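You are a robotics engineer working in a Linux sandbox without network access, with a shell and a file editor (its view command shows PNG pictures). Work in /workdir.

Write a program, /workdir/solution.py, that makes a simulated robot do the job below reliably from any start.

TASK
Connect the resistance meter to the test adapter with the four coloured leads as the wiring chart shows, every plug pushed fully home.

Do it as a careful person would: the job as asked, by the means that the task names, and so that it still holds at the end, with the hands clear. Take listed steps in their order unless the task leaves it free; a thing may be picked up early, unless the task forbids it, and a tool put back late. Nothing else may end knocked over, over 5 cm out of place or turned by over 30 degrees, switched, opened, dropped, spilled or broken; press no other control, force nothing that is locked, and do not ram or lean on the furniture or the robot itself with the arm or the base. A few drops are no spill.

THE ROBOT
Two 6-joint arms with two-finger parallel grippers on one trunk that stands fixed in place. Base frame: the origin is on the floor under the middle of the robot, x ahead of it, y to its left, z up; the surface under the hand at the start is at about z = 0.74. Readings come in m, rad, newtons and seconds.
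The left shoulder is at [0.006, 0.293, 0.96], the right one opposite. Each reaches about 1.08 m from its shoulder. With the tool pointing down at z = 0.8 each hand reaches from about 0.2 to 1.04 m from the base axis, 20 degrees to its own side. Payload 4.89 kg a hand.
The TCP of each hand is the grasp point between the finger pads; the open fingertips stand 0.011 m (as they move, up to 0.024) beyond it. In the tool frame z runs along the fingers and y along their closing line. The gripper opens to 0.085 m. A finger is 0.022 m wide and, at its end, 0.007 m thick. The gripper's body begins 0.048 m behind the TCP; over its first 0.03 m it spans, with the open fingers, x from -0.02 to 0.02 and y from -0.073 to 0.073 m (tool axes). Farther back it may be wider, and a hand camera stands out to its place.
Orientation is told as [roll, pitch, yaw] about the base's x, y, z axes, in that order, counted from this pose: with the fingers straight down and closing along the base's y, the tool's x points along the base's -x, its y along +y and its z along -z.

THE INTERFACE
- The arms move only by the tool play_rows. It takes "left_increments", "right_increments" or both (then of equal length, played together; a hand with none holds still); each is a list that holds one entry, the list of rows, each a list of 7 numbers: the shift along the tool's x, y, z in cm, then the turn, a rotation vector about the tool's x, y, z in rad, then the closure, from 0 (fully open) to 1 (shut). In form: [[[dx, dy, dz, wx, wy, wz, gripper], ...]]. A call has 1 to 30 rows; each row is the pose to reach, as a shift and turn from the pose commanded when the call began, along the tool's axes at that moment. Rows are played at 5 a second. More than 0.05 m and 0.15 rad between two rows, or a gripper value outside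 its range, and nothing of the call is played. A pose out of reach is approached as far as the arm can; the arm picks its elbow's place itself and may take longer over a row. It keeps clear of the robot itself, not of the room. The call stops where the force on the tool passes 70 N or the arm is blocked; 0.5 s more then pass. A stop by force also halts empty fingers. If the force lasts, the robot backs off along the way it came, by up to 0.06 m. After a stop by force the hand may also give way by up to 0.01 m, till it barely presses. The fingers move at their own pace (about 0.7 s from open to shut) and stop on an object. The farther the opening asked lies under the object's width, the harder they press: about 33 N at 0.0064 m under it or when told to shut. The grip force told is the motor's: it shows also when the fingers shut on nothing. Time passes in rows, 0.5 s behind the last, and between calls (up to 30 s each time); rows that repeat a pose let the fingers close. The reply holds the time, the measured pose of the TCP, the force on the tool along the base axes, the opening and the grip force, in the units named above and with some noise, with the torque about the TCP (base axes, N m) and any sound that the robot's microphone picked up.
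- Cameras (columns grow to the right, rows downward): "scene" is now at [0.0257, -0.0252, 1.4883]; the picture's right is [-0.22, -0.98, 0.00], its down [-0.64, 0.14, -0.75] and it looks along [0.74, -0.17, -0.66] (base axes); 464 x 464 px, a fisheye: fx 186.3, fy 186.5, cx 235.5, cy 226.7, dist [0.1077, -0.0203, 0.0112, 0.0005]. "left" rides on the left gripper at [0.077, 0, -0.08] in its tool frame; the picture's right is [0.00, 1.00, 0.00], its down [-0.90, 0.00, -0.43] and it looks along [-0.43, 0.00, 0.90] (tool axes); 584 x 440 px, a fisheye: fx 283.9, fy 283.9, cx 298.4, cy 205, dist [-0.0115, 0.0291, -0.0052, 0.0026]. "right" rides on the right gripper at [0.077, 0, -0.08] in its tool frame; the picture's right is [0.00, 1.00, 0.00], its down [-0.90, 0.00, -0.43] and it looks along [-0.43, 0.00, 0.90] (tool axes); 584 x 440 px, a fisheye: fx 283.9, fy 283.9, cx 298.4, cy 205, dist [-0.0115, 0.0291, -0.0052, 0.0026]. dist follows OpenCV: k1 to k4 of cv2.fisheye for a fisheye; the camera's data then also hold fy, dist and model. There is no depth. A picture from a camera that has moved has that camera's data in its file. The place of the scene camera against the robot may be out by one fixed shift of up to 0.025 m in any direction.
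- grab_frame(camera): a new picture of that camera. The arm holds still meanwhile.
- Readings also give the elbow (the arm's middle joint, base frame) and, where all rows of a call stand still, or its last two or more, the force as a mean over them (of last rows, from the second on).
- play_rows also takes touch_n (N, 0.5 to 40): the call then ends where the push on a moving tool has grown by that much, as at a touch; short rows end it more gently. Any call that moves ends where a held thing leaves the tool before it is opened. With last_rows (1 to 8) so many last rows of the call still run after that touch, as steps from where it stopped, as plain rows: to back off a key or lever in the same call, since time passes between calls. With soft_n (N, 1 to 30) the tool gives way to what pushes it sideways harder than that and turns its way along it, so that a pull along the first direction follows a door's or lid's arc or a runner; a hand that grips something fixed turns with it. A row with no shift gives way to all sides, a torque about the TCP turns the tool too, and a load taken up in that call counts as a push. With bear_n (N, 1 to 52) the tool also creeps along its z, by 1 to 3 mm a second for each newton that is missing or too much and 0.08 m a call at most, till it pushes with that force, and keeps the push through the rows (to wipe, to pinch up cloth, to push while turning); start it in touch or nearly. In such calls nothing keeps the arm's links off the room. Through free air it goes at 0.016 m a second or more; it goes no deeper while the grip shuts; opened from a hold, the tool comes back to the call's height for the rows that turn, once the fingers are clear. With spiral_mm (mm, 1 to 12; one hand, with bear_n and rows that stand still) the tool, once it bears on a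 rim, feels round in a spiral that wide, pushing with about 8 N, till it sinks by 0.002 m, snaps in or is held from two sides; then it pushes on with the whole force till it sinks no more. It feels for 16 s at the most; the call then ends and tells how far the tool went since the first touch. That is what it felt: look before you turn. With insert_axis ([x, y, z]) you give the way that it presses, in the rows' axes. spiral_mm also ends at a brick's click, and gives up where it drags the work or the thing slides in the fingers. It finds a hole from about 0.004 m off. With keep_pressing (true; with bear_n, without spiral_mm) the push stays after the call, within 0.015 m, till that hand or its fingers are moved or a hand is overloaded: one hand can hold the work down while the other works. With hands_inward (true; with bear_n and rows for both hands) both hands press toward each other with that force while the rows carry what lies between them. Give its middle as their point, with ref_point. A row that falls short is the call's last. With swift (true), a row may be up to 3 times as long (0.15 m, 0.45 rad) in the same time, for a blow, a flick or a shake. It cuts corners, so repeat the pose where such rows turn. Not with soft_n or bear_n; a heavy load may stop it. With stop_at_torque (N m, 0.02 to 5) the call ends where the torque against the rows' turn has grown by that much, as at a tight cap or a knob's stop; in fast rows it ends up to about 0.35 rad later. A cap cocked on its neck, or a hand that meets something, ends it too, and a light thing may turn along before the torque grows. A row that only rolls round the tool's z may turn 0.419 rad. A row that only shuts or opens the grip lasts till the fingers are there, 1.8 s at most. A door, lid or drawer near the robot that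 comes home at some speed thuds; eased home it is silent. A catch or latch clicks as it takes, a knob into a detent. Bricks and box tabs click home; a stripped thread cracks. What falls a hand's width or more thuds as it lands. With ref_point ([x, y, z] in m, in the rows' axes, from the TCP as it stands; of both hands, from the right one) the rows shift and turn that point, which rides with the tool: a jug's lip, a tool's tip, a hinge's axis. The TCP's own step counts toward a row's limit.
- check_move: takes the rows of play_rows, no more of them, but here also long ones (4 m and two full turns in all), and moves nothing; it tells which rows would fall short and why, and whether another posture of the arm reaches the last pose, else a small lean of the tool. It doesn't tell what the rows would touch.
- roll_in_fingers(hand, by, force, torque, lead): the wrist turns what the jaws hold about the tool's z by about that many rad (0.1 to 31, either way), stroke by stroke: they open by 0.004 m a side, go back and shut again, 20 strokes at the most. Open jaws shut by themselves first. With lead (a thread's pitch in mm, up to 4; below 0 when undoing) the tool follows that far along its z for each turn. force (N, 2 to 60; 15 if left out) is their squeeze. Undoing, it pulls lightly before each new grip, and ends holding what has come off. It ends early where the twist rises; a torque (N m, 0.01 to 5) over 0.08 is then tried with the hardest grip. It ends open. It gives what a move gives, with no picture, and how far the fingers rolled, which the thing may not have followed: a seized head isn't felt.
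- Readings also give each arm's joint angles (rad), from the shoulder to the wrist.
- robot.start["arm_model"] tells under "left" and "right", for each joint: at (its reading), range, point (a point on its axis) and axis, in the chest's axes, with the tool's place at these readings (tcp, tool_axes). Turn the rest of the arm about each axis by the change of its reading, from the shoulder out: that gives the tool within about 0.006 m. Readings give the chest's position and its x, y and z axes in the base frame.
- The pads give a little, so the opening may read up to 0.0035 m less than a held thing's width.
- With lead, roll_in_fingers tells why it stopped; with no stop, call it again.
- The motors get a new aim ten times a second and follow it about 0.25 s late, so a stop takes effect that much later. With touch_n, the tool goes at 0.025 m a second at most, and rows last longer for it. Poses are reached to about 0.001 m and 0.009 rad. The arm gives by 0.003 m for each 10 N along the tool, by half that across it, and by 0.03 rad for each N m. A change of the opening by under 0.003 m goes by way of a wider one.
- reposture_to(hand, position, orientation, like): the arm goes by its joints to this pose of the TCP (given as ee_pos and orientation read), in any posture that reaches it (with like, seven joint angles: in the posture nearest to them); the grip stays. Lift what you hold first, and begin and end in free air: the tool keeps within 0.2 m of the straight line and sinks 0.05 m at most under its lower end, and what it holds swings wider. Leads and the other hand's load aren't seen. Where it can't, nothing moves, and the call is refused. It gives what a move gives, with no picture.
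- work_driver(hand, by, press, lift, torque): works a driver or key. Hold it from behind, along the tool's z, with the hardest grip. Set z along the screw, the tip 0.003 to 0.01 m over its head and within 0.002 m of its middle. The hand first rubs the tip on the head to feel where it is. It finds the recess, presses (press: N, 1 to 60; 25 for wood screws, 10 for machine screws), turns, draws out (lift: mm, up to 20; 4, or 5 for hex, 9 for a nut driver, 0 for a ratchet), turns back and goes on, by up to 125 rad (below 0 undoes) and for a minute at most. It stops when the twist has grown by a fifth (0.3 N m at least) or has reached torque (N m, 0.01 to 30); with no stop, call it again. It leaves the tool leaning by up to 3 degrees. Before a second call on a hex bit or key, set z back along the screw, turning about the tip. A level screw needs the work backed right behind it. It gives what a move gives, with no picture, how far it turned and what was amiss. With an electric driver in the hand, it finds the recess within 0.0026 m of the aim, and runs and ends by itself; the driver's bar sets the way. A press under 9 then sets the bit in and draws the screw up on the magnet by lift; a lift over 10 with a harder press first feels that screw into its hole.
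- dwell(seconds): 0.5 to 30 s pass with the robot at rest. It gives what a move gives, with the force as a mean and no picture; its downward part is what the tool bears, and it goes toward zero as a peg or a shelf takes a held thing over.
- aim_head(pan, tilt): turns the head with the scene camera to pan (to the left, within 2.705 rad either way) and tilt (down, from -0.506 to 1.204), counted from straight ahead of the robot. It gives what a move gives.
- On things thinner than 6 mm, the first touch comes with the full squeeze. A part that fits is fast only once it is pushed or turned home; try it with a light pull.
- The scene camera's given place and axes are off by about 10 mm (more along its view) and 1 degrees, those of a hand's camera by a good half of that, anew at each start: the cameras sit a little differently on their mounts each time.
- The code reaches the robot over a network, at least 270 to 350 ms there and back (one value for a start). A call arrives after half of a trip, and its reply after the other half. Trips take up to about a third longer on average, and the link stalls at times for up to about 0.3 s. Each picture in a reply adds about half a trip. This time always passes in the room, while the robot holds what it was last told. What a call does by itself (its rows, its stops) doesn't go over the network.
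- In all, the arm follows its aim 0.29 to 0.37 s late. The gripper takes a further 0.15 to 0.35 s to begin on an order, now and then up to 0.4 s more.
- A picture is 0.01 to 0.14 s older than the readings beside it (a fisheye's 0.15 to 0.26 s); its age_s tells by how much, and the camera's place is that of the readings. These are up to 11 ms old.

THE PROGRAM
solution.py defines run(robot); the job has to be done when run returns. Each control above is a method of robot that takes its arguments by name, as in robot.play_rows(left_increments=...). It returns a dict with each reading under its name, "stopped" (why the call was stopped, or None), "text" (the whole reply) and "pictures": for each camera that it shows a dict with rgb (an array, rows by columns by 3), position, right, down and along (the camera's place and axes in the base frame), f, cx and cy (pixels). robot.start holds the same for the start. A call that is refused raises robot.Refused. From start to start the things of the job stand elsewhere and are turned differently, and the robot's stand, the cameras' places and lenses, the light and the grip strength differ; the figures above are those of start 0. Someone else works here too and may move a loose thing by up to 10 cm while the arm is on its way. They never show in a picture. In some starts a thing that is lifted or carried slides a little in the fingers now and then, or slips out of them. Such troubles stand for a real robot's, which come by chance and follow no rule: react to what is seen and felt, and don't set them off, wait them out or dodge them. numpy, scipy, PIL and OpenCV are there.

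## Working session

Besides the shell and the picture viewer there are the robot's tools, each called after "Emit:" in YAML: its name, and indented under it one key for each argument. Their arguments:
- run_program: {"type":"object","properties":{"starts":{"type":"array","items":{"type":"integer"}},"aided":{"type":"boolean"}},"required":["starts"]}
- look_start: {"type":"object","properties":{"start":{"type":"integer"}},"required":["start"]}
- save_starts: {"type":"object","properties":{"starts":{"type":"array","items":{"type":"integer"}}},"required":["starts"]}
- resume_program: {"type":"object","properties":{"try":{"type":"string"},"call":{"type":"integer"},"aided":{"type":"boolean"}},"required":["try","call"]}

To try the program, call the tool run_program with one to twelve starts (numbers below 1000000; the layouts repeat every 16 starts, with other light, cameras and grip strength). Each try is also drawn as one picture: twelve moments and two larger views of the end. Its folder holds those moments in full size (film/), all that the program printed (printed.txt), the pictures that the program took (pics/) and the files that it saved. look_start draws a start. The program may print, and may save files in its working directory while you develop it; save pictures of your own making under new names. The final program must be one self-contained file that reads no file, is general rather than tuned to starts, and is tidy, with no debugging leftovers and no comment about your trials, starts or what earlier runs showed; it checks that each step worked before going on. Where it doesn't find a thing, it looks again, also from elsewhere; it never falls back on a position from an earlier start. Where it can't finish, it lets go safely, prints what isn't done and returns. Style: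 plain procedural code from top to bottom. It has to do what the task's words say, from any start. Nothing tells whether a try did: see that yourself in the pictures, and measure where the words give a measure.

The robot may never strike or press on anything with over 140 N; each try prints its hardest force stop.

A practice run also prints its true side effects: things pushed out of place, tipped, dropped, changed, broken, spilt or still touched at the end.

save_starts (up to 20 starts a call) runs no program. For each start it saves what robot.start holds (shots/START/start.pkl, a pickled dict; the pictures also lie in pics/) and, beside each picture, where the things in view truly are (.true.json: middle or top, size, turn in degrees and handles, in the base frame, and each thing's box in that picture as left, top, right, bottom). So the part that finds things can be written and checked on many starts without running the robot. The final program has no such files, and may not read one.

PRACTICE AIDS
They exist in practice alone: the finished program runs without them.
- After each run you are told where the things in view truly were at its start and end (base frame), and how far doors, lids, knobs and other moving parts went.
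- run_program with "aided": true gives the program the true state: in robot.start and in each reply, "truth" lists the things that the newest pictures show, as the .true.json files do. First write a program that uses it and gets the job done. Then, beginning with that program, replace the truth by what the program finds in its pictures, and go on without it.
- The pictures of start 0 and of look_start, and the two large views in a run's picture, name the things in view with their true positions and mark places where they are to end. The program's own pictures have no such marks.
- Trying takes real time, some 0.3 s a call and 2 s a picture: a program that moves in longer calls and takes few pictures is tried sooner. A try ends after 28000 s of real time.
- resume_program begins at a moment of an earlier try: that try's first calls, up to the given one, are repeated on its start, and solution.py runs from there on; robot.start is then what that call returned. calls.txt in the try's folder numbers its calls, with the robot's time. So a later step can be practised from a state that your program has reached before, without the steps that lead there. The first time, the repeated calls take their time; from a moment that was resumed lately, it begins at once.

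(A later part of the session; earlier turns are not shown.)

```bash
cd /workdir; cat src/70_handling.py src/80_job.py
```

```text
# ---------------------------------------------------------------- planning grips

def grip_axes(closing, lean):
    """Tool axes that close along a line and point down, leaning by an angle toward the camera's side."""
    down = unit(closing * closing[2] - UP)
    along = turn(closing * lean) @ down
    return np.column_stack([np.cross(closing, along), closing, along])


def grip_pose(job, plug, axes, shift, gap):
    """The pose with the fingertips low beside the plug's body but clear of what it lies on, or None."""
    tip = plug.centre + np.cross(UP, axes[:, 1]) * shift - UP * 0.005
    position = tip - axes[:, 2] * finger_reach(PLUG_WIDTH)
    lowest = min(placed(hand_points(width), (position, axes))[:, 2].min() for width in (gap, PLUG_WIDTH))
    rise = max(support_under(job, plug.centre) + 0.002 - lowest, 0)
    if rise > 0.005 + FINGER_HALF_WIDTH * abs(axes[2, 0]):
        return None
    return position + UP * rise, axes


def grip_room(job, plug, pose, gap):
    """The least clearance of the hand at a grip on the plug, less the margins that it needs."""
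    points = np.vstack([placed(hand_points(width), pose) for width in (gap, PLUG_WIDTH)])
    others = [plug_block(other) for other in job.loose if np.linalg.norm(other.centre - plug.centre) > 0.012]
    beside = [block for block in fixed_blocks(job) if block_distance(plug.centre - UP * 0.012, block) > 0]
    return min(clearance(points, beside) - 0.004, clearance(points, others) - 0.001)


def lift_in_reach(job, hand, pose):
    return in_reach(job, hand, pose) and in_reach(job, hand, shifted(pose, UP * LIFT))


def inserting_hands(job, colour, socket):
    """The hands that can bring a plug of this colour to the socket."""
    farthest = job.sockets[socket] + ([0.09, 0, 0.12] if anchors_of(job, colour) else [0, 0, 0.05])
    return [hand for hand in HANDS if in_reach(job, hand, (farthest, tool_axes(pitch=-WORKING_LEANS[0])), 0.5)]


def working_grip(job, plug, hands):
    """(hand, pose) of a leaning grip from which the plug can go into a socket, or None."""
    pitch = np.arcsin(plug.axes[2, 0])
    if abs(pitch) > 0.3:
        return None
    for lean, hand in product(WORKING_LEANS, hands):
        axes = grip_axes(unit(np.cross(plug.axes[:, 0], UP)), lean + pitch)
        if lift_in_reach(job, hand, (plug.centre + UP * 0.004 - axes[:, 2] * finger_reach(PLUG_WIDTH), axes)):
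            pose = grip_pose(job, plug, axes, 0.002, OPEN_GAP)
            if pose is not None and grip_room(job, plug, pose, OPEN_GAP) > 0:
                return hand, pose
    return None


def fetching_grips(job, hand, plug):
    """Grips that will do for moving the plug, as (pose, opening), the best first."""
    sides = [unit(axis * [sign, sign, 0]) for axis in plug.axes.T[1:] for sign in (1, -1) if abs(axis[2]) < 0.72]
    shifts = (0, 0.008, -0.008) + ((0.014, -0.014) if abs(plug.axes[2, 0]) < 0.3 else ())
    options = []
    for side, roll, lean in product(sides, (0, 0.12, -0.12, 0.22, -0.22), (0, -0.25, 0.25, -0.5, 0.5)):
        axes = grip_axes(unit(side + UP * roll), lean)
        if in_reach(job, hand, (plug.centre + UP * 0.02, axes), 0.0):
            cost = abs(yaw_of(axes)) * 0.4 + abs(roll) * 5 + abs(lean)
            options += [(cost + abs(shift) * 60 + (OPEN_GAP - gap) * 40, axes, shift, gap)
                        for shift in shifts for gap in (OPEN_GAP, 0.022)]
    for _, axes, shift, gap in sorted(options, key=lambda option: option[0]):
        pose = grip_pose(job, plug, axes, shift, gap)
        if pose is not None and lift_in_reach(job, hand, pose) and grip_room(job, plug, pose, gap) > 0:
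            yield pose, gap


def in_hand(plug, pose):
    """The plug in tool axes, as the closing fingers centre and square it."""
    centre = (plug.centre - pose[0]) @ pose[1] * [1, 0, 1]
    along = unit(plug.axes[:, 0] @ pose[1] * [1, 0, 1])
    side = np.array([0.0, -1.0 if along[0] > 0 else 1.0, 0.0])
    return make_plug(plug.colour, centre, np.column_stack([along, side, np.cross(along, side)]))


# ---------------------------------------------------------------- choosing where to lay a plug

def laying_pose(held, spot):
    """The tool's pose that lays the held plug as the spot shows, as nearly as the grip allows."""
    along = held.axes[:, 0]
    forward = 1 if along[0] > 0 else -1
    lean = np.clip(np.arctan2(along[2], abs(along[0])), -0.6, WORKING_LEANS[0]) * forward
    axes = grip_axes(np.cross(spot.axes[:, 0], UP) * forward, lean)
    depth = -(np.vstack([BODY_CORNERS, PIN_TIP]) @ (axes @ held.axes).T)[:, 2].min()
    return spot.centre + UP * (depth - PLUG_WIDTH / 2) - axes @ held.centre, axes


def clutter(view, spot):
    """How much of other leads the view shows around a spot."""
    pixels = project(view, spot.centre - UP * 0.005 + level_grid(np.zeros(3), 0.036, 0.022, 0.002) @ spot.axes.T)
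    others = sum(sample(view.maps[colour], pixels) for colour in COLOURS if colour != spot.colour)
    return (others * sample(view.clear, pixels)).mean()


def spots_near(job, source):
    """Poses for a plug on the bench, those first that strain its springy cable least and keep off the edge."""
    start = source.centre * [1, 1, 0] + UP * (job.table + PLUG_WIDTH / 2)
    along = source.axes[:, 0] * [1, 1, 0]
    tail = start - 0.15 * along
    mates = [plug for plug in job.loose if plug.colour == source.colour]
    options = []
    for x, y in product(job.edge_x + np.arange(0.05, 0.22, 0.015), start[1] + np.arange(-0.36, 0.37, 0.02)):
        centre = np.array([x, y, start[2]])
        if (not on_bench(job, centre) or clearance(centre[None], job.boxes) < 0.03
                or any(np.linalg.norm(centre - anchor) > CABLE_LENGTH - 0.12 for anchor in anchors_of(job, source.colour))):
            continue
        trail = centre - tail
        foremost = min([x] + [mate.centre[0] + x - start[0] for mate in mates])
        cost = (np.linalg.norm(centre - start) + 2 * max(np.linalg.norm(start - tail) - np.linalg.norm(trail), 0)
                + (4 if mates else 1.5) * max(job.edge_x + 0.1 - foremost, 0))
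        for off in np.radians([0, 20, -20, 40, -40, 60, -60]):
            spot = make_plug(source.colour, centre, lying_axes(np.arctan2(trail[1], trail[0]) + off))
            repeats = sum(np.linalg.norm(centre - tried) < 0.035 for tried in job.tried)
            options.append((cost + abs(off) * (0.2 if mates else 0.08) + 0.15 * repeats, spot))
    return sorted(options, key=lambda option: option[0])


def free_spot(job, hand, held, source, socket, view):
    """The pose that lays the held plug where the working grip is possible even if it springs back a little."""
    hands = inserting_hands(job, held.colour, socket)
    others = [plug_block(other) for other in job.loose if other.colour != held.colour]

    def fit_for_use(spot):
        sprung = [make_plug(spot.colour, spot.centre - 0.012 * spot.axes[:, 0], turn(UP * angle) @ spot.axes)
                  for angle in (0.25, -0.25)]
        pose = laying_pose(held, spot)
        return (all(working_grip(job, plug, hands) for plug in sprung + [spot]) and lift_in_reach(job, hand, pose)
                and clearance(spot.centre[None], others) > 0.025 and grip_room(job, spot, pose, OPEN_GAP) > 0.003)

    spots, loose = spots_near(job, source), job.loose
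    job.loose = [plug for plug in loose if plug.colour != held.colour]
    options = list(islice(((cost + 2 * clutter(view, spot), spot) for cost, spot in spots if fit_for_use(spot)), 25))
    job.loose = loose
    return laying_pose(held, min(options, key=lambda option: option[0])[1]) if options else None


# ---------------------------------------------------------------- picking and laying down

def forget(job, plug):
    job.loose = [other for other in job.loose
                 if other.colour != plug.colour or np.linalg.norm(other.centre - plug.centre) > 0.015]


def misses_at(job, plug):
    """How many grips have failed where the plug lies."""
    return sum(np.linalg.norm(place - plug.centre) < 0.012 for place in job.missed)


def holds_plug(job, hand):
    """Whether the fingers are shut on a plug, across its flats or its corners."""
    return job.gap[hand] == 0 and PLUG_WIDTH - 0.0035 < gap_of(job, hand) < PLUG_WIDTH * np.sqrt(2) + 0.001


def close_on(job, hand, plug):
    set_gap(job, hand, 0.0)
    cable_caught = PLUG_WIDTH + 0.0015 < gap_of(job, hand) < PLUG_WIDTH + 0.004
    if cable_caught or not holds_plug(job, hand):
        raise Trouble(f"the grip on the {plug.colour} plug reads {gap_of(job, hand) * 1000:.1f} mm")
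    job.held[hand] = in_hand(plug, measured(job, hand))


def pick(job, hand, plug, pose, gap):
    """Grips the plug where it lies."""
    job.gap[hand], job.source = gap, plug
    job.loose.append(plug)
    job.missed.append(plug.centre)
    travel(job, hand, shifted(pose, UP * LIFT))
    move(job, hand, [shifted(pose, UP * 0.018)], step=0.02)
    stopped = play(job, hand, poses_between(job.aim[hand], pose, 0.005) + [pose], touch_n=5.0)
    if stopped and measured(job, hand)[0][2] > pose[0][2] + 0.003:
        raise Trouble(f"the fingers met something beside the {plug.colour} plug")
    if not stopped:
        make_good(job, hand, pose)
    close_on(job, hand, plug)
    job.missed.pop()
    forget(job, plug)


def carry(job, hand, waypoints, rest=0):
    move(job, hand, waypoints, step=0.032, rest=rest)
    if not holds_plug(job, hand):
        raise Trouble("the plug slipped out of the fingers")


def held_in_base(job, hand):
    position, axes = measured(job, hand)
    held = job.held[hand]
    return make_plug(held.colour, position + axes @ held.centre, axes @ held.axes)


def let_go(job, hand, depth):
    """Lowers the held plug by the depth, or till it touches something, and lets go of it."""
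    poses = poses_between(job.aim[hand], shifted(job.aim[hand], -UP * depth), max(0.004, depth / 28))
    play(job, hand, poses, touch_n=2.5)
    laid = held_in_base(job, hand)
    job.loose.insert(0, laid)
    job.tried.append(laid.centre)
    job.held[hand] = None
    set_gap(job, hand, OPEN_GAP)
    move(job, hand, [shifted(job.aim[hand], UP * LIFT)], step=0.025)


def lay_down(job, hand, pose):
    """Carries the held plug to the pose, as low as is safe, and leaves it there."""
    points = hand_points(PLUG_WIDTH)[::3]
    for height in job.table + np.array([0.06, 0.09, 0.13, 0.17]):
        ends = [(np.append(end[0][:2], max(end[0][2] + 0.02, height)), end[1]) for end in (job.aim[hand], pose)]
        path = [within_reach(job, hand, between) for between in poses_between(*ends, 0.02)]
        if all(clearance(placed(points, between), fixed_blocks(job)) > 0.025 for between in path):
            break
    carry(job, hand, ends + [shifted(pose, UP * 0.014)])
    let_go(job, hand, 0.015)


def fetch(job, plug, socket, view):
    """Moves a plug to where it can be taken with the working grip. Returns whether there was a way."""
    first = nearer_hand(job, plug.centre + LEFTWARD * (job.sockets[socket, 1] if socket >= 4 else 0) / 2)
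    for hand in (first, other_hand(first)):
        grips = list(islice(fetching_grips(job, hand, plug), 12 + 5 * misses_at(job, plug)))
        for pose, gap in grips[min(5 * misses_at(job, plug), len(grips) - 1)::4]:
            goal = free_spot(job, hand, in_hand(plug, pose), plug, socket, view)
            if goal is not None:
                pick(job, hand, plug, pose, gap)
                lay_down(job, hand, goal)
                return True
    return False


# ---------------------------------------------------------------- plugging in

def upright_pose(job, hand, tip):
    """The tool's pose that holds the plug upright with its pin's tip at a point."""
    held = job.held[hand]
    along = held.axes[:, 0]
    axes = tool_axes(pitch=-np.arctan2(along[0], along[2]))
    return tip - axes @ (held.centre + held.axes @ PIN_TIP), axes


def pin_tip(job, hand):
    plug = held_in_base(job, hand)
    return plug.centre + plug.axes @ PIN_TIP


def bring_over(job, hand, socket):
    """Carries the plug to above the socket. A second plug lays its cable behind the empty sockets that it spans."""
    target, start = job.sockets[socket], pin_tip(job, hand)
    colour = job.held[hand].colour
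    anchors = anchors_of(job, colour)
    front = target + [-0.05, 0, 0.09 if anchors else 0.06]
    tips = [np.array([min(start[0], front[0]), start[1], front[2]]), front]
    first, last = job.wiring[colour]
    if anchors and any(between not in job.seated for between in range(first + 1, last)):
        behind = target + [0.11, 0, 0.07]
        span = np.linalg.norm((behind - anchors[0])[:2])
        rise = np.sqrt(max((CABLE_LENGTH - 0.12) ** 2 - span ** 2, 0.09 ** 2))
        tips += [np.append(behind[:2], anchors[0][2] + rise), behind]
    tips += [target + UP * 0.045, target + UP * 0.008]
    carry(job, hand, [shifted(job.aim[hand], UP * LIFT)] + [upright_pose(job, hand, tip) for tip in tips])


def lower_pin(job, hand, point, depth, force):
    """Lowers the pin at a point, to a depth under it or till it meets the force. Returns whether it did."""
    poses = poses_between(job.aim[hand], upright_pose(job, hand, point - UP * depth), 0.002)
    return bool(play(job, hand, poses + poses[-1:], touch_n=force))


def push_home(job, hand, socket):
    """Lowers the pin into the socket and pushes, feeling for it if it misses or jams. Returns whether it snapped in."""
    target = job.sockets[socket]
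    if not lower_pin(job, hand, target, 0.011, 6.0):
        snapped = heard(job, "snap")
        press_down(job, hand)
        if snapped or heard(job, "snap"):
            return True
    down = [float(value) for value in -UP @ job.aim[hand][1]]
    play(job, hand, [job.aim[hand]] * 3, bear_n=PUSH + 2, spiral_mm=6.0, insert_axis=down)
    snapped = heard(job, "snap")
    if snapped or pin_tip(job, hand)[2] < target[2] - 0.005:
        press_down(job, hand)
    return snapped or heard(job, "snap")


def press_down(job, hand):
    play(job, hand, poses_between(job.aim[hand], shifted(job.aim[hand], -UP * 0.036), 0.002), touch_n=PUSH)


def sweep(job, hand, socket, direction):
    """Comes in anew and draws the pin over the box to push cables off the socket, backward (1) or forward (-1)."""
    target = job.sockets[socket]
    start, end = target + [-0.022 * direction, 0.005, 0], target + [0.04 if direction > 0 else -0.027, 0.005, 0]
    approach = [[-0.09, 0, 0.08], [-0.09, 0, 0.012]] if direction > 0 else [[0.09, 0, 0.08], [0.04, 0, 0.03]]
    tips = [target + UP * 0.08] + [target + shift for shift in approach] + [start + UP * 0.012]
    carry(job, hand, [upright_pose(job, hand, tip) for tip in tips])
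    lower_pin(job, hand, start, 0.008, 2.5)
    height = min(pin_tip(job, hand)[2] - target[2], 0.002) + 0.0008
    poses = [job.aim[hand]]
    for point in (start, end, target):
        poses += poses_between(poses[-1], upright_pose(job, hand, point + UP * height), 0.0055)
    play(job, hand, poses[1:], touch_n=8.0)
    carry(job, hand, [upright_pose(job, hand, target + UP * (height + 0.002))])


def release_standing(job, hand, socket):
    """Lets go of the plug in its socket and draws the hand back."""
    job.seated[socket] = job.held[hand].colour
    job.held[hand] = None
    set_gap(job, hand, 0.026)
    aim = job.aim[hand]
    move(job, hand, [shifted(aim, -0.08 * aim[1][:, 2])], step=0.025, rest=1)


def unplug(job, hand, socket, rise=0.0):
    """Grips the plug that stands in the socket, the rise out of it, and pulls it out."""
    plug = make_plug(job.seated[socket], job.sockets[socket] + UP * (PLUG_LENGTH / 2 + rise), STANDING_AXES)
    axes = tool_axes(pitch=-WORKING_LEANS[0])
    pose = plug.centre - 0.001 * AHEAD - axes[:, 2] * finger_reach(PLUG_WIDTH), axes
    job.gap[hand] = 0.026
    travel(job, hand, shifted(pose, -0.06 * axes[:, 2]))
    move(job, hand, [pose], step=0.012)
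    job.source = plug
    del job.seated[socket]
    close_on(job, hand, plug)
    carry(job, hand, [shifted(job.aim[hand], UP * 0.028)])


def rise_of(job, hand, socket, view):
    """How far the plug stands out of its socket: by the view, and by two from the sides if that leaves doubt."""
    place, rises = job.sockets[socket], [np.inf]
    for yaw in (None, 0.35, -0.35):
        if yaw is not None:
            view = look(job, hand, place + UP * PLUG_LENGTH, 0.19, [(0, -1.0, yaw), (0, -0.85, yaw)], of_bench=False)
        if view is not None:
            rises.append(height_above_home(view, place, job.seated[socket]))
        if rises[-1] < HOME_TOLERANCE:
            break
    return min(rises)


def seat(job, hand, socket):
    """Gets the plug that is held above the socket fully home, clearing cables from under it if need be."""
    colour = job.held[hand].colour
    for direction in (0, 1, -1):
        if direction:
            sweep(job, hand, socket, direction)
        if push_home(job, hand, socket):
            release_standing(job, hand, socket)
            rise = rise_of(job, hand, socket, take_view(job, hand, False))
            if rise < HOME_TOLERANCE or rise == np.inf:
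                return
            unplug(job, hand, socket, rise)
        else:
            carry(job, hand, [shifted(job.aim[hand], UP * 0.025)])
    raise Trouble(f"the {colour} plug doesn't go home in {SOCKET_NAMES[socket]}")


def lay_out(job, colour):
    """Unplugs a lead's first end to lift the other out of where it is and lay it on the open bench."""
    socket = next(socket for socket in job.seated if job.seated[socket] == colour)
    target = job.sockets[socket]
    outward = 1 if socket < 4 else -1
    spot = np.array([job.edge_x + 0.12, job.sockets[0 if socket < 4 else 7, 1] + outward * 0.13, job.table])
    unplug(job, "right", socket)
    tips = [target + UP * 0.1, target + UP * 0.4, spot + UP * 0.52]
    carry(job, "right", [upright_pose(job, "right", tip) for tip in tips], rest=8)
    job.loose = [plug for plug in job.loose if plug.colour != colour] + [make_plug(colour, spot, lying_axes(outward * np.pi / 2))]
    tips = [spot + UP * 0.38, target + [-0.06, outward * 0.06, 0.12], target + UP * 0.045, target + UP * 0.008]
    carry(job, "right", [upright_pose(job, "right", tip) for tip in tips])
    seat(job, "right", socket)


# ---------------------------------------------------------------- the job

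def recover(job, socket):
    """After a step that went wrong: lays down what a hand still holds and lifts the hands."""
    for hand in HANDS:
        try:
            if job.held[hand] is not None and holds_plug(job, hand):
                carry(job, hand, [shifted(job.aim[hand], UP * LIFT)])
                goal = free_spot(job, hand, job.held[hand], job.source, socket, job.view)
                if goal is not None:
                    lay_down(job, hand, goal)
        except Trouble as trouble:
            print(trouble)
        if job.held[hand] is not None and holds_plug(job, hand):
            let_go(job, hand, job.aim[hand][0][2] - job.table)
        if job.held[hand] is not None:
            job.loose.insert(0, held_in_base(job, hand))
            job.held[hand] = None
        if job.gap[hand] == 0:
            set_gap(job, hand, OPEN_GAP)
        if job.aim[hand][0][2] < job.table + 0.1:
            move(job, hand, [shifted(job.aim[hand], UP * LIFT)], step=0.025)


def advance(job, colour, socket):
    """Finds a loose plug and plugs it in, or else moves it to where it can be taken for that."""
    for job.view, plug in islice(find_plug(job, colour, socket), 2):
        forget(job, plug)
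        grip = working_grip(job, plug, inserting_hands(job, colour, socket))
        if grip is not None and misses_at(job, plug) < 2:
            pick(job, grip[0], plug, grip[1], OPEN_GAP)
            bring_over(job, grip[0], socket)
            seat(job, grip[0], socket)
            return
        if fetch(job, plug, socket, job.view):
            return
        job.loose.append(plug)
    if not anchors_of(job, colour):
        raise Trouble(f"no loose {colour} plug was found that can be gripped")
    lay_out(job, colour)


def connect(job, colour):
    """Plugs in both ends of a lead, first at the box that it lies nearer to."""
    for _ in range(12):
        places = [plug.centre for plug in job.loose if plug.colour == colour] or job.sockets
        empty = [socket for socket in job.wiring[colour] if socket not in job.seated]
        if not empty:
            return
        socket = min(empty, key=lambda index: np.linalg.norm(job.sockets[index] - np.mean(places, axis=0)))
        try:
            advance(job, colour, socket)
        except Trouble as trouble:
            print(trouble)
            recover(job, socket)
        if socket in job.seated:
            print(f"{colour} plug is in {SOCKET_NAMES[socket]}")
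            job.tried, job.missed = [], []


def lead_order(job, over):
    """Short links first, as long ones hang in the way; but a lead that lies over another goes before it."""
    order, left = [], sorted(COLOURS, key=lambda colour: np.linalg.norm(np.subtract(*job.sockets[list(job.wiring[colour])])))
    while left:
        uppers = [colour for colour in left if over[colour, left[0]] > over[left[0], colour]]
        order.append((uppers + left)[0])
        left.remove(order[-1])
    return order


def inspect(job):
    """Looks at every plug in its socket, and plugs those in anew that aren't seen to be home."""
    for four in (range(4), range(4, 8)):
        middle = job.sockets[four].mean(axis=0) + UP * PLUG_LENGTH
        view = look(job, "right", middle, 0.2, [(0, -1.0, 0), (0, -0.85, 0)], of_bench=False)
        for socket in set(four) & set(job.seated):
            try:
                rise = rise_of(job, "right", socket, view)
                if rise > HOME_TOLERANCE + 0.0005:
                    unplug(job, "right", socket, rise if rise < np.inf else 0.0)
                    seat(job, "right", socket)
            except Trouble as trouble:
                print(trouble)
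                recover(job, socket)


def new_job(robot):
    job = SimpleNamespace(robot=robot, reading=robot.start, arms={hand: describe_arm(robot.start, hand) for hand in HANDS},
                          mount={hand: np.zeros(6) for hand in HANDS}, grey={}, gap=dict.fromkeys(HANDS, OPEN_GAP),
                          table=NOMINAL_TABLE, sockets=None, boxes=[], edge_x=None, chart_x=None, wiring=None,
                          held=dict.fromkeys(HANDS), source=None, view=None, loose=[], seated={}, tried=[], missed=[])
    job.aim = {hand: measured(job, hand) for hand in HANDS}
    return job


def connect_all(job, order):
    for _ in range(2):
        for colour in order:
            connect(job, colour)
        inspect(job)
        if len(job.seated) == 8:
            return


def run(robot):
    job = new_job(robot)
    try:
        locate_sockets(job)
        job.wiring = read_wiring(job)
        calibrate_left(job)
        job.order = lead_order(job, survey(job))
        connect_all(job, job.order)
    except Trouble as trouble:
        print(trouble)
    for hand in HANDS:
        try:
            if job.held[hand] is not None:
                let_go(job, hand, job.aim[hand][0][2] - job.table)
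            park(job, hand)
        except Trouble as trouble:
            print(trouble)
    empty = [name for socket, name in enumerate(SOCKET_NAMES) if socket not in job.seated]
    print("not done: no plug is home in " + ", ".join(empty) if empty else "all eight plugs are home")
```

```bash
cd /workdir; cat src/50_motion.py src/60_survey.py
```

```text
# ---------------------------------------------------------------- reach and clearance

def in_reach(job, hand, pose, least_bend=0.28):
    """Whether the arm gets to the pose in its usual posture, clear of its joints' ends."""
    arm = job.arms[hand]
    position, axes = pose
    pan_axis, shoulder_axis = arm.axis[0], arm.axis[1]
    wrist = position - axes[:, 2] * np.linalg.norm(arm.tcp - arm.wrist) - arm.point[0]
    offset = (arm.wrist - arm.point[0]) @ shoulder_axis
    radius = np.hypot(wrist[0], wrist[1])
    if radius < 0.3:
        return False
    pan = np.arctan2(wrist[1], wrist[0]) - np.arcsin(offset / radius)
    across = heading(pan + np.pi / 2)
    link = np.cross(axes[:, 2], across)
    if np.linalg.norm(link) < 0.4:
        return False
    forearm_end = wrist - offset * across - unit(link) * arm.wrist_link
    span = np.linalg.norm(forearm_end)
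    bend = (span ** 2 - arm.upper ** 2 - arm.fore ** 2) / (2 * arm.upper * arm.fore)
    return bend < np.cos(least_bend) and abs(yaw_of(axes) - pan) < 2.7


def within_reach(job, hand, pose):
    """The pose, drawn toward the arm's base as far as it takes to reach it."""
    inward = unit((job.arms[hand].point[0] - pose[0]) * [1, 1, 0])
    drawn = (shifted(pose, inward * distance) for distance in np.arange(0, 0.3, 0.01))
    return next((option for option in drawn if in_reach(job, hand, option, 0.2)), pose)


def describe_arm(start, hand):
    """The arm's dimensions, in the base frame, from the robot's own model of it."""
    model = start["arm_model"][hand]
    point = np.array(model["point"]) + start["chest position"]
    axis = np.array(model["axis"])
    tcp = np.array(model["tcp"]) + start["chest position"]

    def between(first, second):
        return np.linalg.norm(np.cross(point[second] - point[first], axis[1]))

    wrist = point[5] + axis[5] * ((point[6] - point[5]) @ axis[5])
    return SimpleNamespace(point=point, axis=axis, tcp=tcp, wrist=wrist, upper=between(1, 3), fore=between(3, 4),
                           wrist_link=np.linalg.norm(wrist - point[5]))


def yaw_of(axes):
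    return np.arctan2(-axes[0, 1], axes[1, 1])


def finger_reach(gap):
    """How far the fingertips stand beyond the TCP: they swing forward as they close."""
    return 0.011 + np.sqrt(0.0575 ** 2 - (0.037 - (FULL_GAP - gap) / 2) ** 2) - 0.044


@lru_cache
def hand_points(gap):
    """Points on the outside of the fingers, the gripper's body and its camera, in tool axes."""
    tip, inner = finger_reach(gap), gap / 2
    sections = np.array([[tip, inner, inner + 0.007, 0.011], [tip - 0.034, inner, inner + 0.015, 0.013],
                         [tip - 0.051, inner, inner + 0.031, 0.02], [-0.07, 0, 0.071, 0.02],
                         [-0.085, 0, 0.06, 0.038], [-0.14, 0, 0.042, 0.042], [-0.24, 0, 0.06, 0.06]])
    points = []
    for first, second in zip(sections, sections[1:]):
        for z, near, far, half in np.linspace(first, second, 6):
            points += [[x, side * y, z] for x in np.linspace(-half, half, 5)
                       for y in np.linspace(near, far, 4) for side in (-1, 1)]
    points += [CAMERA_AT + [x, y, z] for x in (-0.025, 0, 0.025) for y in (-0.025, 0, 0.025) for z in (-0.04, -0.015, 0.012)]
    return np.array(points)


def placed(points, pose):
    return pose[0] + points @ pose[1].T


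def block_distance(points, block):
    centre, axes, half = block
    beyond = np.abs((points - centre) @ axes) - half
    return np.linalg.norm(np.maximum(beyond, 0), axis=-1) + np.minimum(beyond.max(axis=-1), 0)


def clearance(points, blocks):
    return min((block_distance(points, block).min() for block in blocks), default=np.inf)


def box_block(four, height):
    """The box under a row of four sockets."""
    side = unit(four[0] - four[3]) * np.sign(four[0, 1] - four[3, 1])
    back = np.cross(side, UP)
    centre = four.mean(axis=0) + back * (BOX_BACK - BOX_FRONT) / 2 - UP * height / 2
    return centre, np.column_stack([back, side, UP]), np.array([(BOX_BACK + BOX_FRONT) / 2, BOX_HALF_WIDTH, height / 2])


def plug_block(plug):
    return plug.centre + plug.axes[:, 0] * 0.004, plug.axes, np.array([0.031, PLUG_WIDTH / 2, PLUG_WIDTH / 2])


def fixed_blocks(job):
    """The boxes, the part on the adapter, the chart and the plugs that stand in their sockets."""
    if job.sockets is None:
        return []
    centre, axes, half = job.boxes[1]
    blocks = job.boxes + [(centre + axes @ [0.045, 0, half[2]], axes, np.array([0.022, 0.028, 0.036])),
                          (np.array([job.chart_x + 0.05, centre[1], job.table]), np.eye(3), np.array([0.13, 0.6, 0.45]))]
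    return blocks + [(job.sockets[socket], np.eye(3), np.array([0.008, 0.008, 0.06])) for socket in job.seated]


def support_under(job, point):
    """The height of the bench or box under a point."""
    for centre, axes, half in job.boxes:
        if (np.abs((point - centre) @ axes) < half)[:2].all():
            return centre[2] + half[2]
    return job.table


# ---------------------------------------------------------------- moving

def measured(job, hand):
    return np.array(job.reading[hand + "_ee_pos"], float), tool_axes(*job.reading[hand + "_orientation"])


def gap_of(job, hand):
    return job.reading[hand + "_finger_gap"]


def heard(job, sound):
    return any(line.startswith("heard") and sound in line for line in job.reading["text"].splitlines())


def shifted(pose, shift):
    return pose[0] + shift, pose[1]


def poses_between(first, last, step, turn_step=0.135):
    """Evenly spaced poses up to the last one; the wrist never turns through its back position."""
    yaws = yaw_of(first[1]), yaw_of(last[1])
    leans = [turn(-yaw * UP) @ pose[1] for yaw, pose in zip(yaws, (first, last))]
    lean = turn_between(*leans)
    angle = np.linalg.norm((yaws[1] - yaws[0]) * UP + leans[0] @ lean) + 0.15 * np.linalg.norm(lean)
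    count = int(np.ceil(max(np.linalg.norm(last[0] - first[0]) / step, angle / turn_step, 1)))
    return [(first[0] + (last[0] - first[0]) * share,
             turn((yaws[0] + (yaws[1] - yaws[0]) * share) * UP) @ leans[0] @ turn(lean * share))
            for share in np.arange(1, count + 1) / count]


def play(job, hand, poses, **options):
    """One call through these poses. Returns why it stopped, or None."""
    position, axes = job.aim[hand]
    closure = float(1 - job.gap[hand] / FULL_GAP)
    rows = [[*map(float, (pose[0] - position) @ axes * 100), *map(float, turn_between(axes, pose[1])), closure]
            for pose in poses]
    try:
        job.reading = job.robot.play_rows(**{hand + "_increments": [rows]}, **options)
    except job.robot.Refused as refusal:
        raise Trouble(f"a move of the {hand} hand was refused: {refusal}") from refusal
    now = measured(job, hand)
    astray = np.linalg.norm(now[0] - poses[-1][0]) > 0.018 or np.linalg.norm(turn_between(now[1], poses[-1][1])) > 0.07
    job.aim[hand] = now if job.reading["stopped"] or astray or "bear_n" in options else poses[-1]
    return job.reading["stopped"] or ("it fell short" if astray and "bear_n" not in options else None)


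def move(job, hand, waypoints, step=0.045, rest=0):
    """Through the waypoints in free air, then still for so many rows."""
    poses = [job.aim[hand]]
    for leg in zip(poses + waypoints, waypoints):
        for pose in poses_between(*leg, step):
            poses += poses_between(poses[-1], within_reach(job, hand, pose), 0.048, 0.145)
    poses = poses[1:] + poses[-1:] * rest
    while poses:
        start = job.aim[hand][1]
        count = next((k for k, pose in enumerate(poses[:30]) if np.linalg.norm(turn_between(start, pose[1])) > 2.4), 30)
        stopped = play(job, hand, poses[:count])
        if stopped:
            raise Trouble(f"the {hand} hand stopped on its way: {stopped}")
        poses = poses[count:]


def set_gap(job, hand, gap):
    job.gap[hand] = gap
    play(job, hand, [job.aim[hand]] * 2)


def make_good(job, hand, pose):
    """Aims beyond the pose by as much as the arm has stayed short of it."""
    error = pose[0] - measured(job, hand)[0]
    if np.linalg.norm(error) > 0.002:
        play(job, hand, [shifted(job.aim[hand], 0.8 * error)] * 2, touch_n=5.0)


def overhead(job, hand, pose):
    """An upright pose above the given one and above all that stands on the bench."""
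    return within_reach(job, hand, (np.append(pose[0][:2], max(pose[0][2], job.table + 0.21)), tool_axes(yaw=yaw_of(pose[1]))))


def route(job, hand, goal):
    """Waypoints to the goal: straight if that is clear, else over the top."""
    start = job.aim[hand]
    blocks, points = fixed_blocks(job), hand_points(job.gap[hand])[::3]
    rise, descent = overhead(job, hand, start), overhead(job, hand, goal)
    room = min(0.025, *(0.8 * clearance(placed(points, pose), blocks) for pose in (start, goal)))
    for waypoints in ([goal], [descent, goal], [rise, goal]):
        poses = [pose for leg in zip([start] + waypoints, waypoints) for pose in poses_between(*leg, 0.02)]
        if all(in_reach(job, hand, pose, 0.2) and clearance(placed(points, pose), blocks) > room for pose in poses):
            return waypoints
    return [rise, descent, goal]


def park(job, hand):
    """Takes the hand up and out of the other one's way."""
    base = job.arms[hand].point[0]
    goal = np.array([base[0] + 0.5, base[1] * (1.1 if hand == "left" else 1.7), job.table + 0.28]), TOOL_DOWN
    if np.linalg.norm(job.aim[hand][0] - goal[0]) > 0.02:
        move(job, hand, route(job, hand, goal))


def other_hand(hand):
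    return HANDS[1 - HANDS.index(hand)]


def travel(job, hand, goal, rest=0):
    park(job, other_hand(hand))
    move(job, hand, route(job, hand, goal), rest=rest)


# ---------------------------------------------------------------- looking

def take_view(job, hand, of_bench=True):
    view = make_view(job.robot.grab_frame(camera=hand)["pictures"][hand], job.mount[hand])
    view.clear = clear_of_hand(view)
    if of_bench:
        job.grey[hand] = bench_grey(view)
    view.maps = colour_maps(view, job.grey[hand])
    return view


def viewing_pose(target, axes, distance):
    """The tool's pose that has the target well ahead of the fingers in the picture."""
    line = np.array([-np.sin(0.2), 0, np.cos(0.2)])
    return target - axes @ (distance * line + CAMERA_AT), axes


def look(job, hand, target, distance, leans, keep_in_sight=(), of_bench=True):
    """A view of the target from the first of the (roll, pitch, yaw) that is in reach and unhindered."""
    blocks = fixed_blocks(job)
    for lean in leans:
        pose = viewing_pose(target, tool_axes(*lean), distance)
        eye = placed(CAMERA_AT, pose)
        if (in_reach(job, hand, pose) and clearance(placed(hand_points(job.gap[hand]), pose), blocks) > 0.02
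                and all(clearance(np.linspace(point, eye, 40), blocks) > 0 for point in keep_in_sight)):
            travel(job, hand, pose, rest=1)
            return take_view(job, hand, of_bench)
    return None


def look_down(job, hand, target, distance=0.33):
    toward = target - job.arms[hand].point[0]
    yaw = np.arctan2(toward[1], toward[0])
    return look(job, hand, target, distance, [(0, 0.1, 0), (0, -0.05, 0), (0, -0.05, yaw), (0, -0.25, yaw), (0, -0.5, yaw)])


# ---------------------------------------------------------------- getting to know the bench

def set_sockets(job, sockets):
    job.sockets = sockets
    job.table = (sockets[:4, 2].mean() - METER_HEIGHT + sockets[4:, 2].mean() - ADAPTER_HEIGHT) / 2
    job.boxes = [box_block(sockets[:4], METER_HEIGHT), box_block(sockets[4:], ADAPTER_HEIGHT)]
    job.edge_x = sockets[:, 0].mean() - BENCH_FRONT
    job.chart_x = sockets[:, 0].max() + 0.27


def locate_sockets(job):
    """Finds the sockets and calibrates the right camera on them, from several sides."""
    for x, y in ((0.8, -0.25), (0.8, -0.4), (0.8, -0.1), (0.7, -0.25), (0.9, -0.25), (0.75, -0.55), (0.75, 0.05)):
        view = look_down(job, "right", np.array([x, y, job.table]), 0.36)
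        sockets = None if view is None else find_sockets(view)
        if sockets is None:
            continue
        set_sockets(job, sockets)
        meter, adapter, both = sockets[:4].mean(axis=0), sockets[4:].mean(axis=0), sockets.mean(axis=0)
        views = [view]
        for target, distance, roll, pitch, yaw in ((adapter, 0.21, 0, 0, -0.8), (adapter, 0.2, 0, -0.6, 0),
                                                   (meter, 0.2, 0, -0.6, 0.5), (meter, 0.21, 0, 0, 0.9),
                                                   (both, 0.25, 0.35, -0.1, 0)):
            views.append(look(job, "right", target, distance, [(roll, pitch - more, yaw) for more in (0, 0.15, 0.3)]))
        mount, sockets, misfit = calibrate([view for view in views if view is not None], sockets, False)
        if misfit < 0.8:
            job.mount["right"] = mount
            set_sockets(job, sockets)
            return
    raise Trouble("the sockets were not found")


def calibrate_left(job):
    """Calibrates the left camera on the meter's sockets."""
    views = []
    for distance in (0.23, 0.27):
        for pitch, yaw in ((-0.25, 0.3), (-0.7, -0.4), (-0.2, -1.0)):
            views.append(look(job, "left", job.sockets[:3].mean(axis=0), distance,
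                              [(0, pitch - more, yaw) for more in (0, 0.15, 0.3)]))
        mount, _, misfit = calibrate([view for view in views if view is not None], job.sockets, True)
        if misfit < 1.2:
            job.mount["left"] = mount
            return
    raise Trouble("the left camera doesn't see the meter's sockets")


def read_wiring(job):
    """{colour: (meter socket, adapter socket)} from the chart behind the boxes."""
    for aside, back in ((0, 0.45), (0.12, 0.45), (-0.12, 0.45), (0, 0.55), (0.25, 0.5), (-0.25, 0.5)):
        middle = job.sockets.mean(axis=0) + [0.3, aside, 0.18]
        view = look(job, "right", middle, back, [(0, -1.25, 0), (0, -1.1, 0)])
        chart = None if view is None else read_chart(view, middle)
        if chart is not None:
            job.chart_x = chart[1]
            return chart[0]
    raise Trouble("the wiring chart could not be read")


# ---------------------------------------------------------------- finding loose plugs

def nearer_hand(job, point):
    return min(HANDS, key=lambda hand: np.linalg.norm(point - job.arms[hand].point[0]))


def anchors_of(job, colour):
    """The places of the sockets that hold a plug of this colour."""
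    return [job.sockets[socket] for socket in job.seated if job.seated[socket] == colour]


def in_sight(job, view, point):
    return (sample(view.clear, project(view, point)[None])[0] > 0.5
            and clearance(np.linspace(point, view.eye, 60), job.boxes) > 0)


def on_bench(job, point):
    """Whether the point is over the bench, and not down in the slot between the boxes."""
    in_slot = all(block_distance(point, box) < 0.035 for box in job.boxes) and point[2] < job.table + 0.03
    return (job.edge_x - 0.01 < point[0] < job.chart_x - 0.04 and not in_slot
            and abs(point[1] - job.sockets[:, 1].mean()) < BENCH_HALF_WIDTH)


def loose_plugs_in(job, view, colour):
    """What looks like a loose plug of this colour on the bench or on a box, the best fit first."""
    plugs = []
    standing = [anchor + UP * PLUG_LENGTH / 2 for anchor in anchors_of(job, colour)]
    for level in (job.table, job.sockets[0, 2], job.sockets[4, 2]):
        def possible(point):
            line = unit(point - view.eye)
            return (abs(support_under(job, point) - level) < 0.003 and on_bench(job, point) and in_sight(job, view, point)
                    and all(np.linalg.norm(np.cross(other - view.eye, line)) > 0.014 for other in standing))

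        plugs += spot_plugs(view, colour, level, possible)
    return sorted(plugs, key=lambda plug: plug.misfit)


def note_plugs(job, view):
    """Brings the list of loose plugs up to date with what the view shows."""
    job.loose = [plug for plug in job.loose if not in_sight(job, view, plug.centre)
                 or sample(view.maps[plug.colour], project(view, plug.centre)[None])[0] > 0.2]
    for colour in COLOURS:
        left_over = 2 - len(anchors_of(job, colour))
        if left_over:
            fresh = [plug for plug in loose_plugs_in(job, view, colour) if plug.misfit < GOOD_FIT][:left_over]
            old = [plug for plug in job.loose if plug.colour == colour
                   and all(np.linalg.norm(plug.centre - new.centre) > 0.015 for new in fresh)]
            job.loose = [plug for plug in job.loose if plug.colour != colour] + (fresh + old)[:left_over]


def search_points(job):
    """Places to look at that together cover the bench."""
    middle = job.sockets.mean(axis=0)
    return [np.array([middle[0] + x, middle[1] + y, job.table]) for x in (0, 0.16) for y in (0.4, 0, -0.35, 0.22, -0.5)]


def survey(job):
    """Looks over the bench till all eight plugs are seen. Returns which lead lies over which."""
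    over = dict.fromkeys(product(COLOURS, COLOURS), 0)
    for point in search_points(job):
        hand = nearer_hand(job, point)
        view = look_down(job, hand, point, 0.36) if len(job.loose) < 8 else None
        if view is not None:
            note_plugs(job, view)
            for socket, colour in cables_on_sockets(view, job.sockets):
                over[colour, next(lead for lead in COLOURS if socket in job.wiring[lead])] = 3
    for hand in HANDS:
        loops = [plug.centre - 0.17 * plug.axes[:, 0] for plug in job.loose
                 if (plug.centre[1] < job.sockets[:, 1].mean()) == (hand == "right")]
        view = look_down(job, hand, np.mean(loops, axis=0), 0.3) if len(loops) > 2 else None
        for upper, lower in [] if view is None else crossings(view, job.table):
            over[upper, lower] += 1
    return over


def measure_plug(job, hand, wide, rough):
    """The plug's full pose from the wide view and a close one from the side, or None."""
    yaw = (np.arctan2(rough.axes[1, 0], rough.axes[0, 0]) + np.pi / 2) % np.pi - np.pi / 2
    side = 1 if (wide.eye - rough.centre) @ heading(yaw + np.pi / 2) > 0 else -1
    leans = [(side * roll, pitch, yaw) for pitch in (0.1, -0.1, -0.35) for roll in (0.5, -0.55)]
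    leans += [(0, -0.45, yaw), (0, -0.45, 0), (0, -0.7, 0), (0, 0, yaw), (0, -0.2, 0)]
    corners = placed(BODY_CORNERS[::3], (rough.centre + UP * 0.002, rough.axes))
    close = look(job, hand, rough.centre, 0.2, leans, corners) or look(job, hand, rough.centre, 0.27, leans, [rough.centre])
    return None if close is None else pose_of_plug([wide, close], rough)


def find_plug(job, colour, socket):
    """A wide view and a loose plug of this colour in it; of two, the one on the socket's side of the lead."""
    side = np.sign(job.sockets[socket, 1] - job.sockets[list(job.wiring[colour]), 1].mean())
    known = sorted((plug.centre for plug in job.loose if plug.colour == colour), key=lambda point: -side * point[1])
    anchors = anchors_of(job, colour)
    last = (known + anchors + [job.sockets[socket]])[0]
    points = [point for point in search_points(job) if all(np.linalg.norm(point - anchor) < 0.6 for anchor in anchors)]
    points = [point + 0.03 * AHEAD for point in known] + sorted(points, key=lambda point: np.linalg.norm(point - last))
    doubtful = []
    for point in points[:1] + points:
        hand = "right" if socket >= 4 and point[1] < job.sockets[0, 1] + 0.15 else nearer_hand(job, point)
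        wide = look_down(job, hand, point)
        if wide is None:
            continue
        note_plugs(job, wide)
        plugs = loose_plugs_in(job, wide, colour)
        likely = [plug for plug in plugs if plug.misfit < GOOD_FIT][:2]
        for rough in sorted(likely, key=lambda plug: -side * plug.centre[1]):
            plug = measure_plug(job, hand, wide, rough)
            if plug is not None:
                yield wide, plug
        doubtful += [(hand, wide, plug) for plug in plugs if plug.misfit >= GOOD_FIT]
    for hand, wide, rough in sorted(doubtful, key=lambda seen: seen[2].misfit)[:4]:
        plug = measure_plug(job, hand, wide, rough)
        if plug is not None:
            yield wide, plug
```

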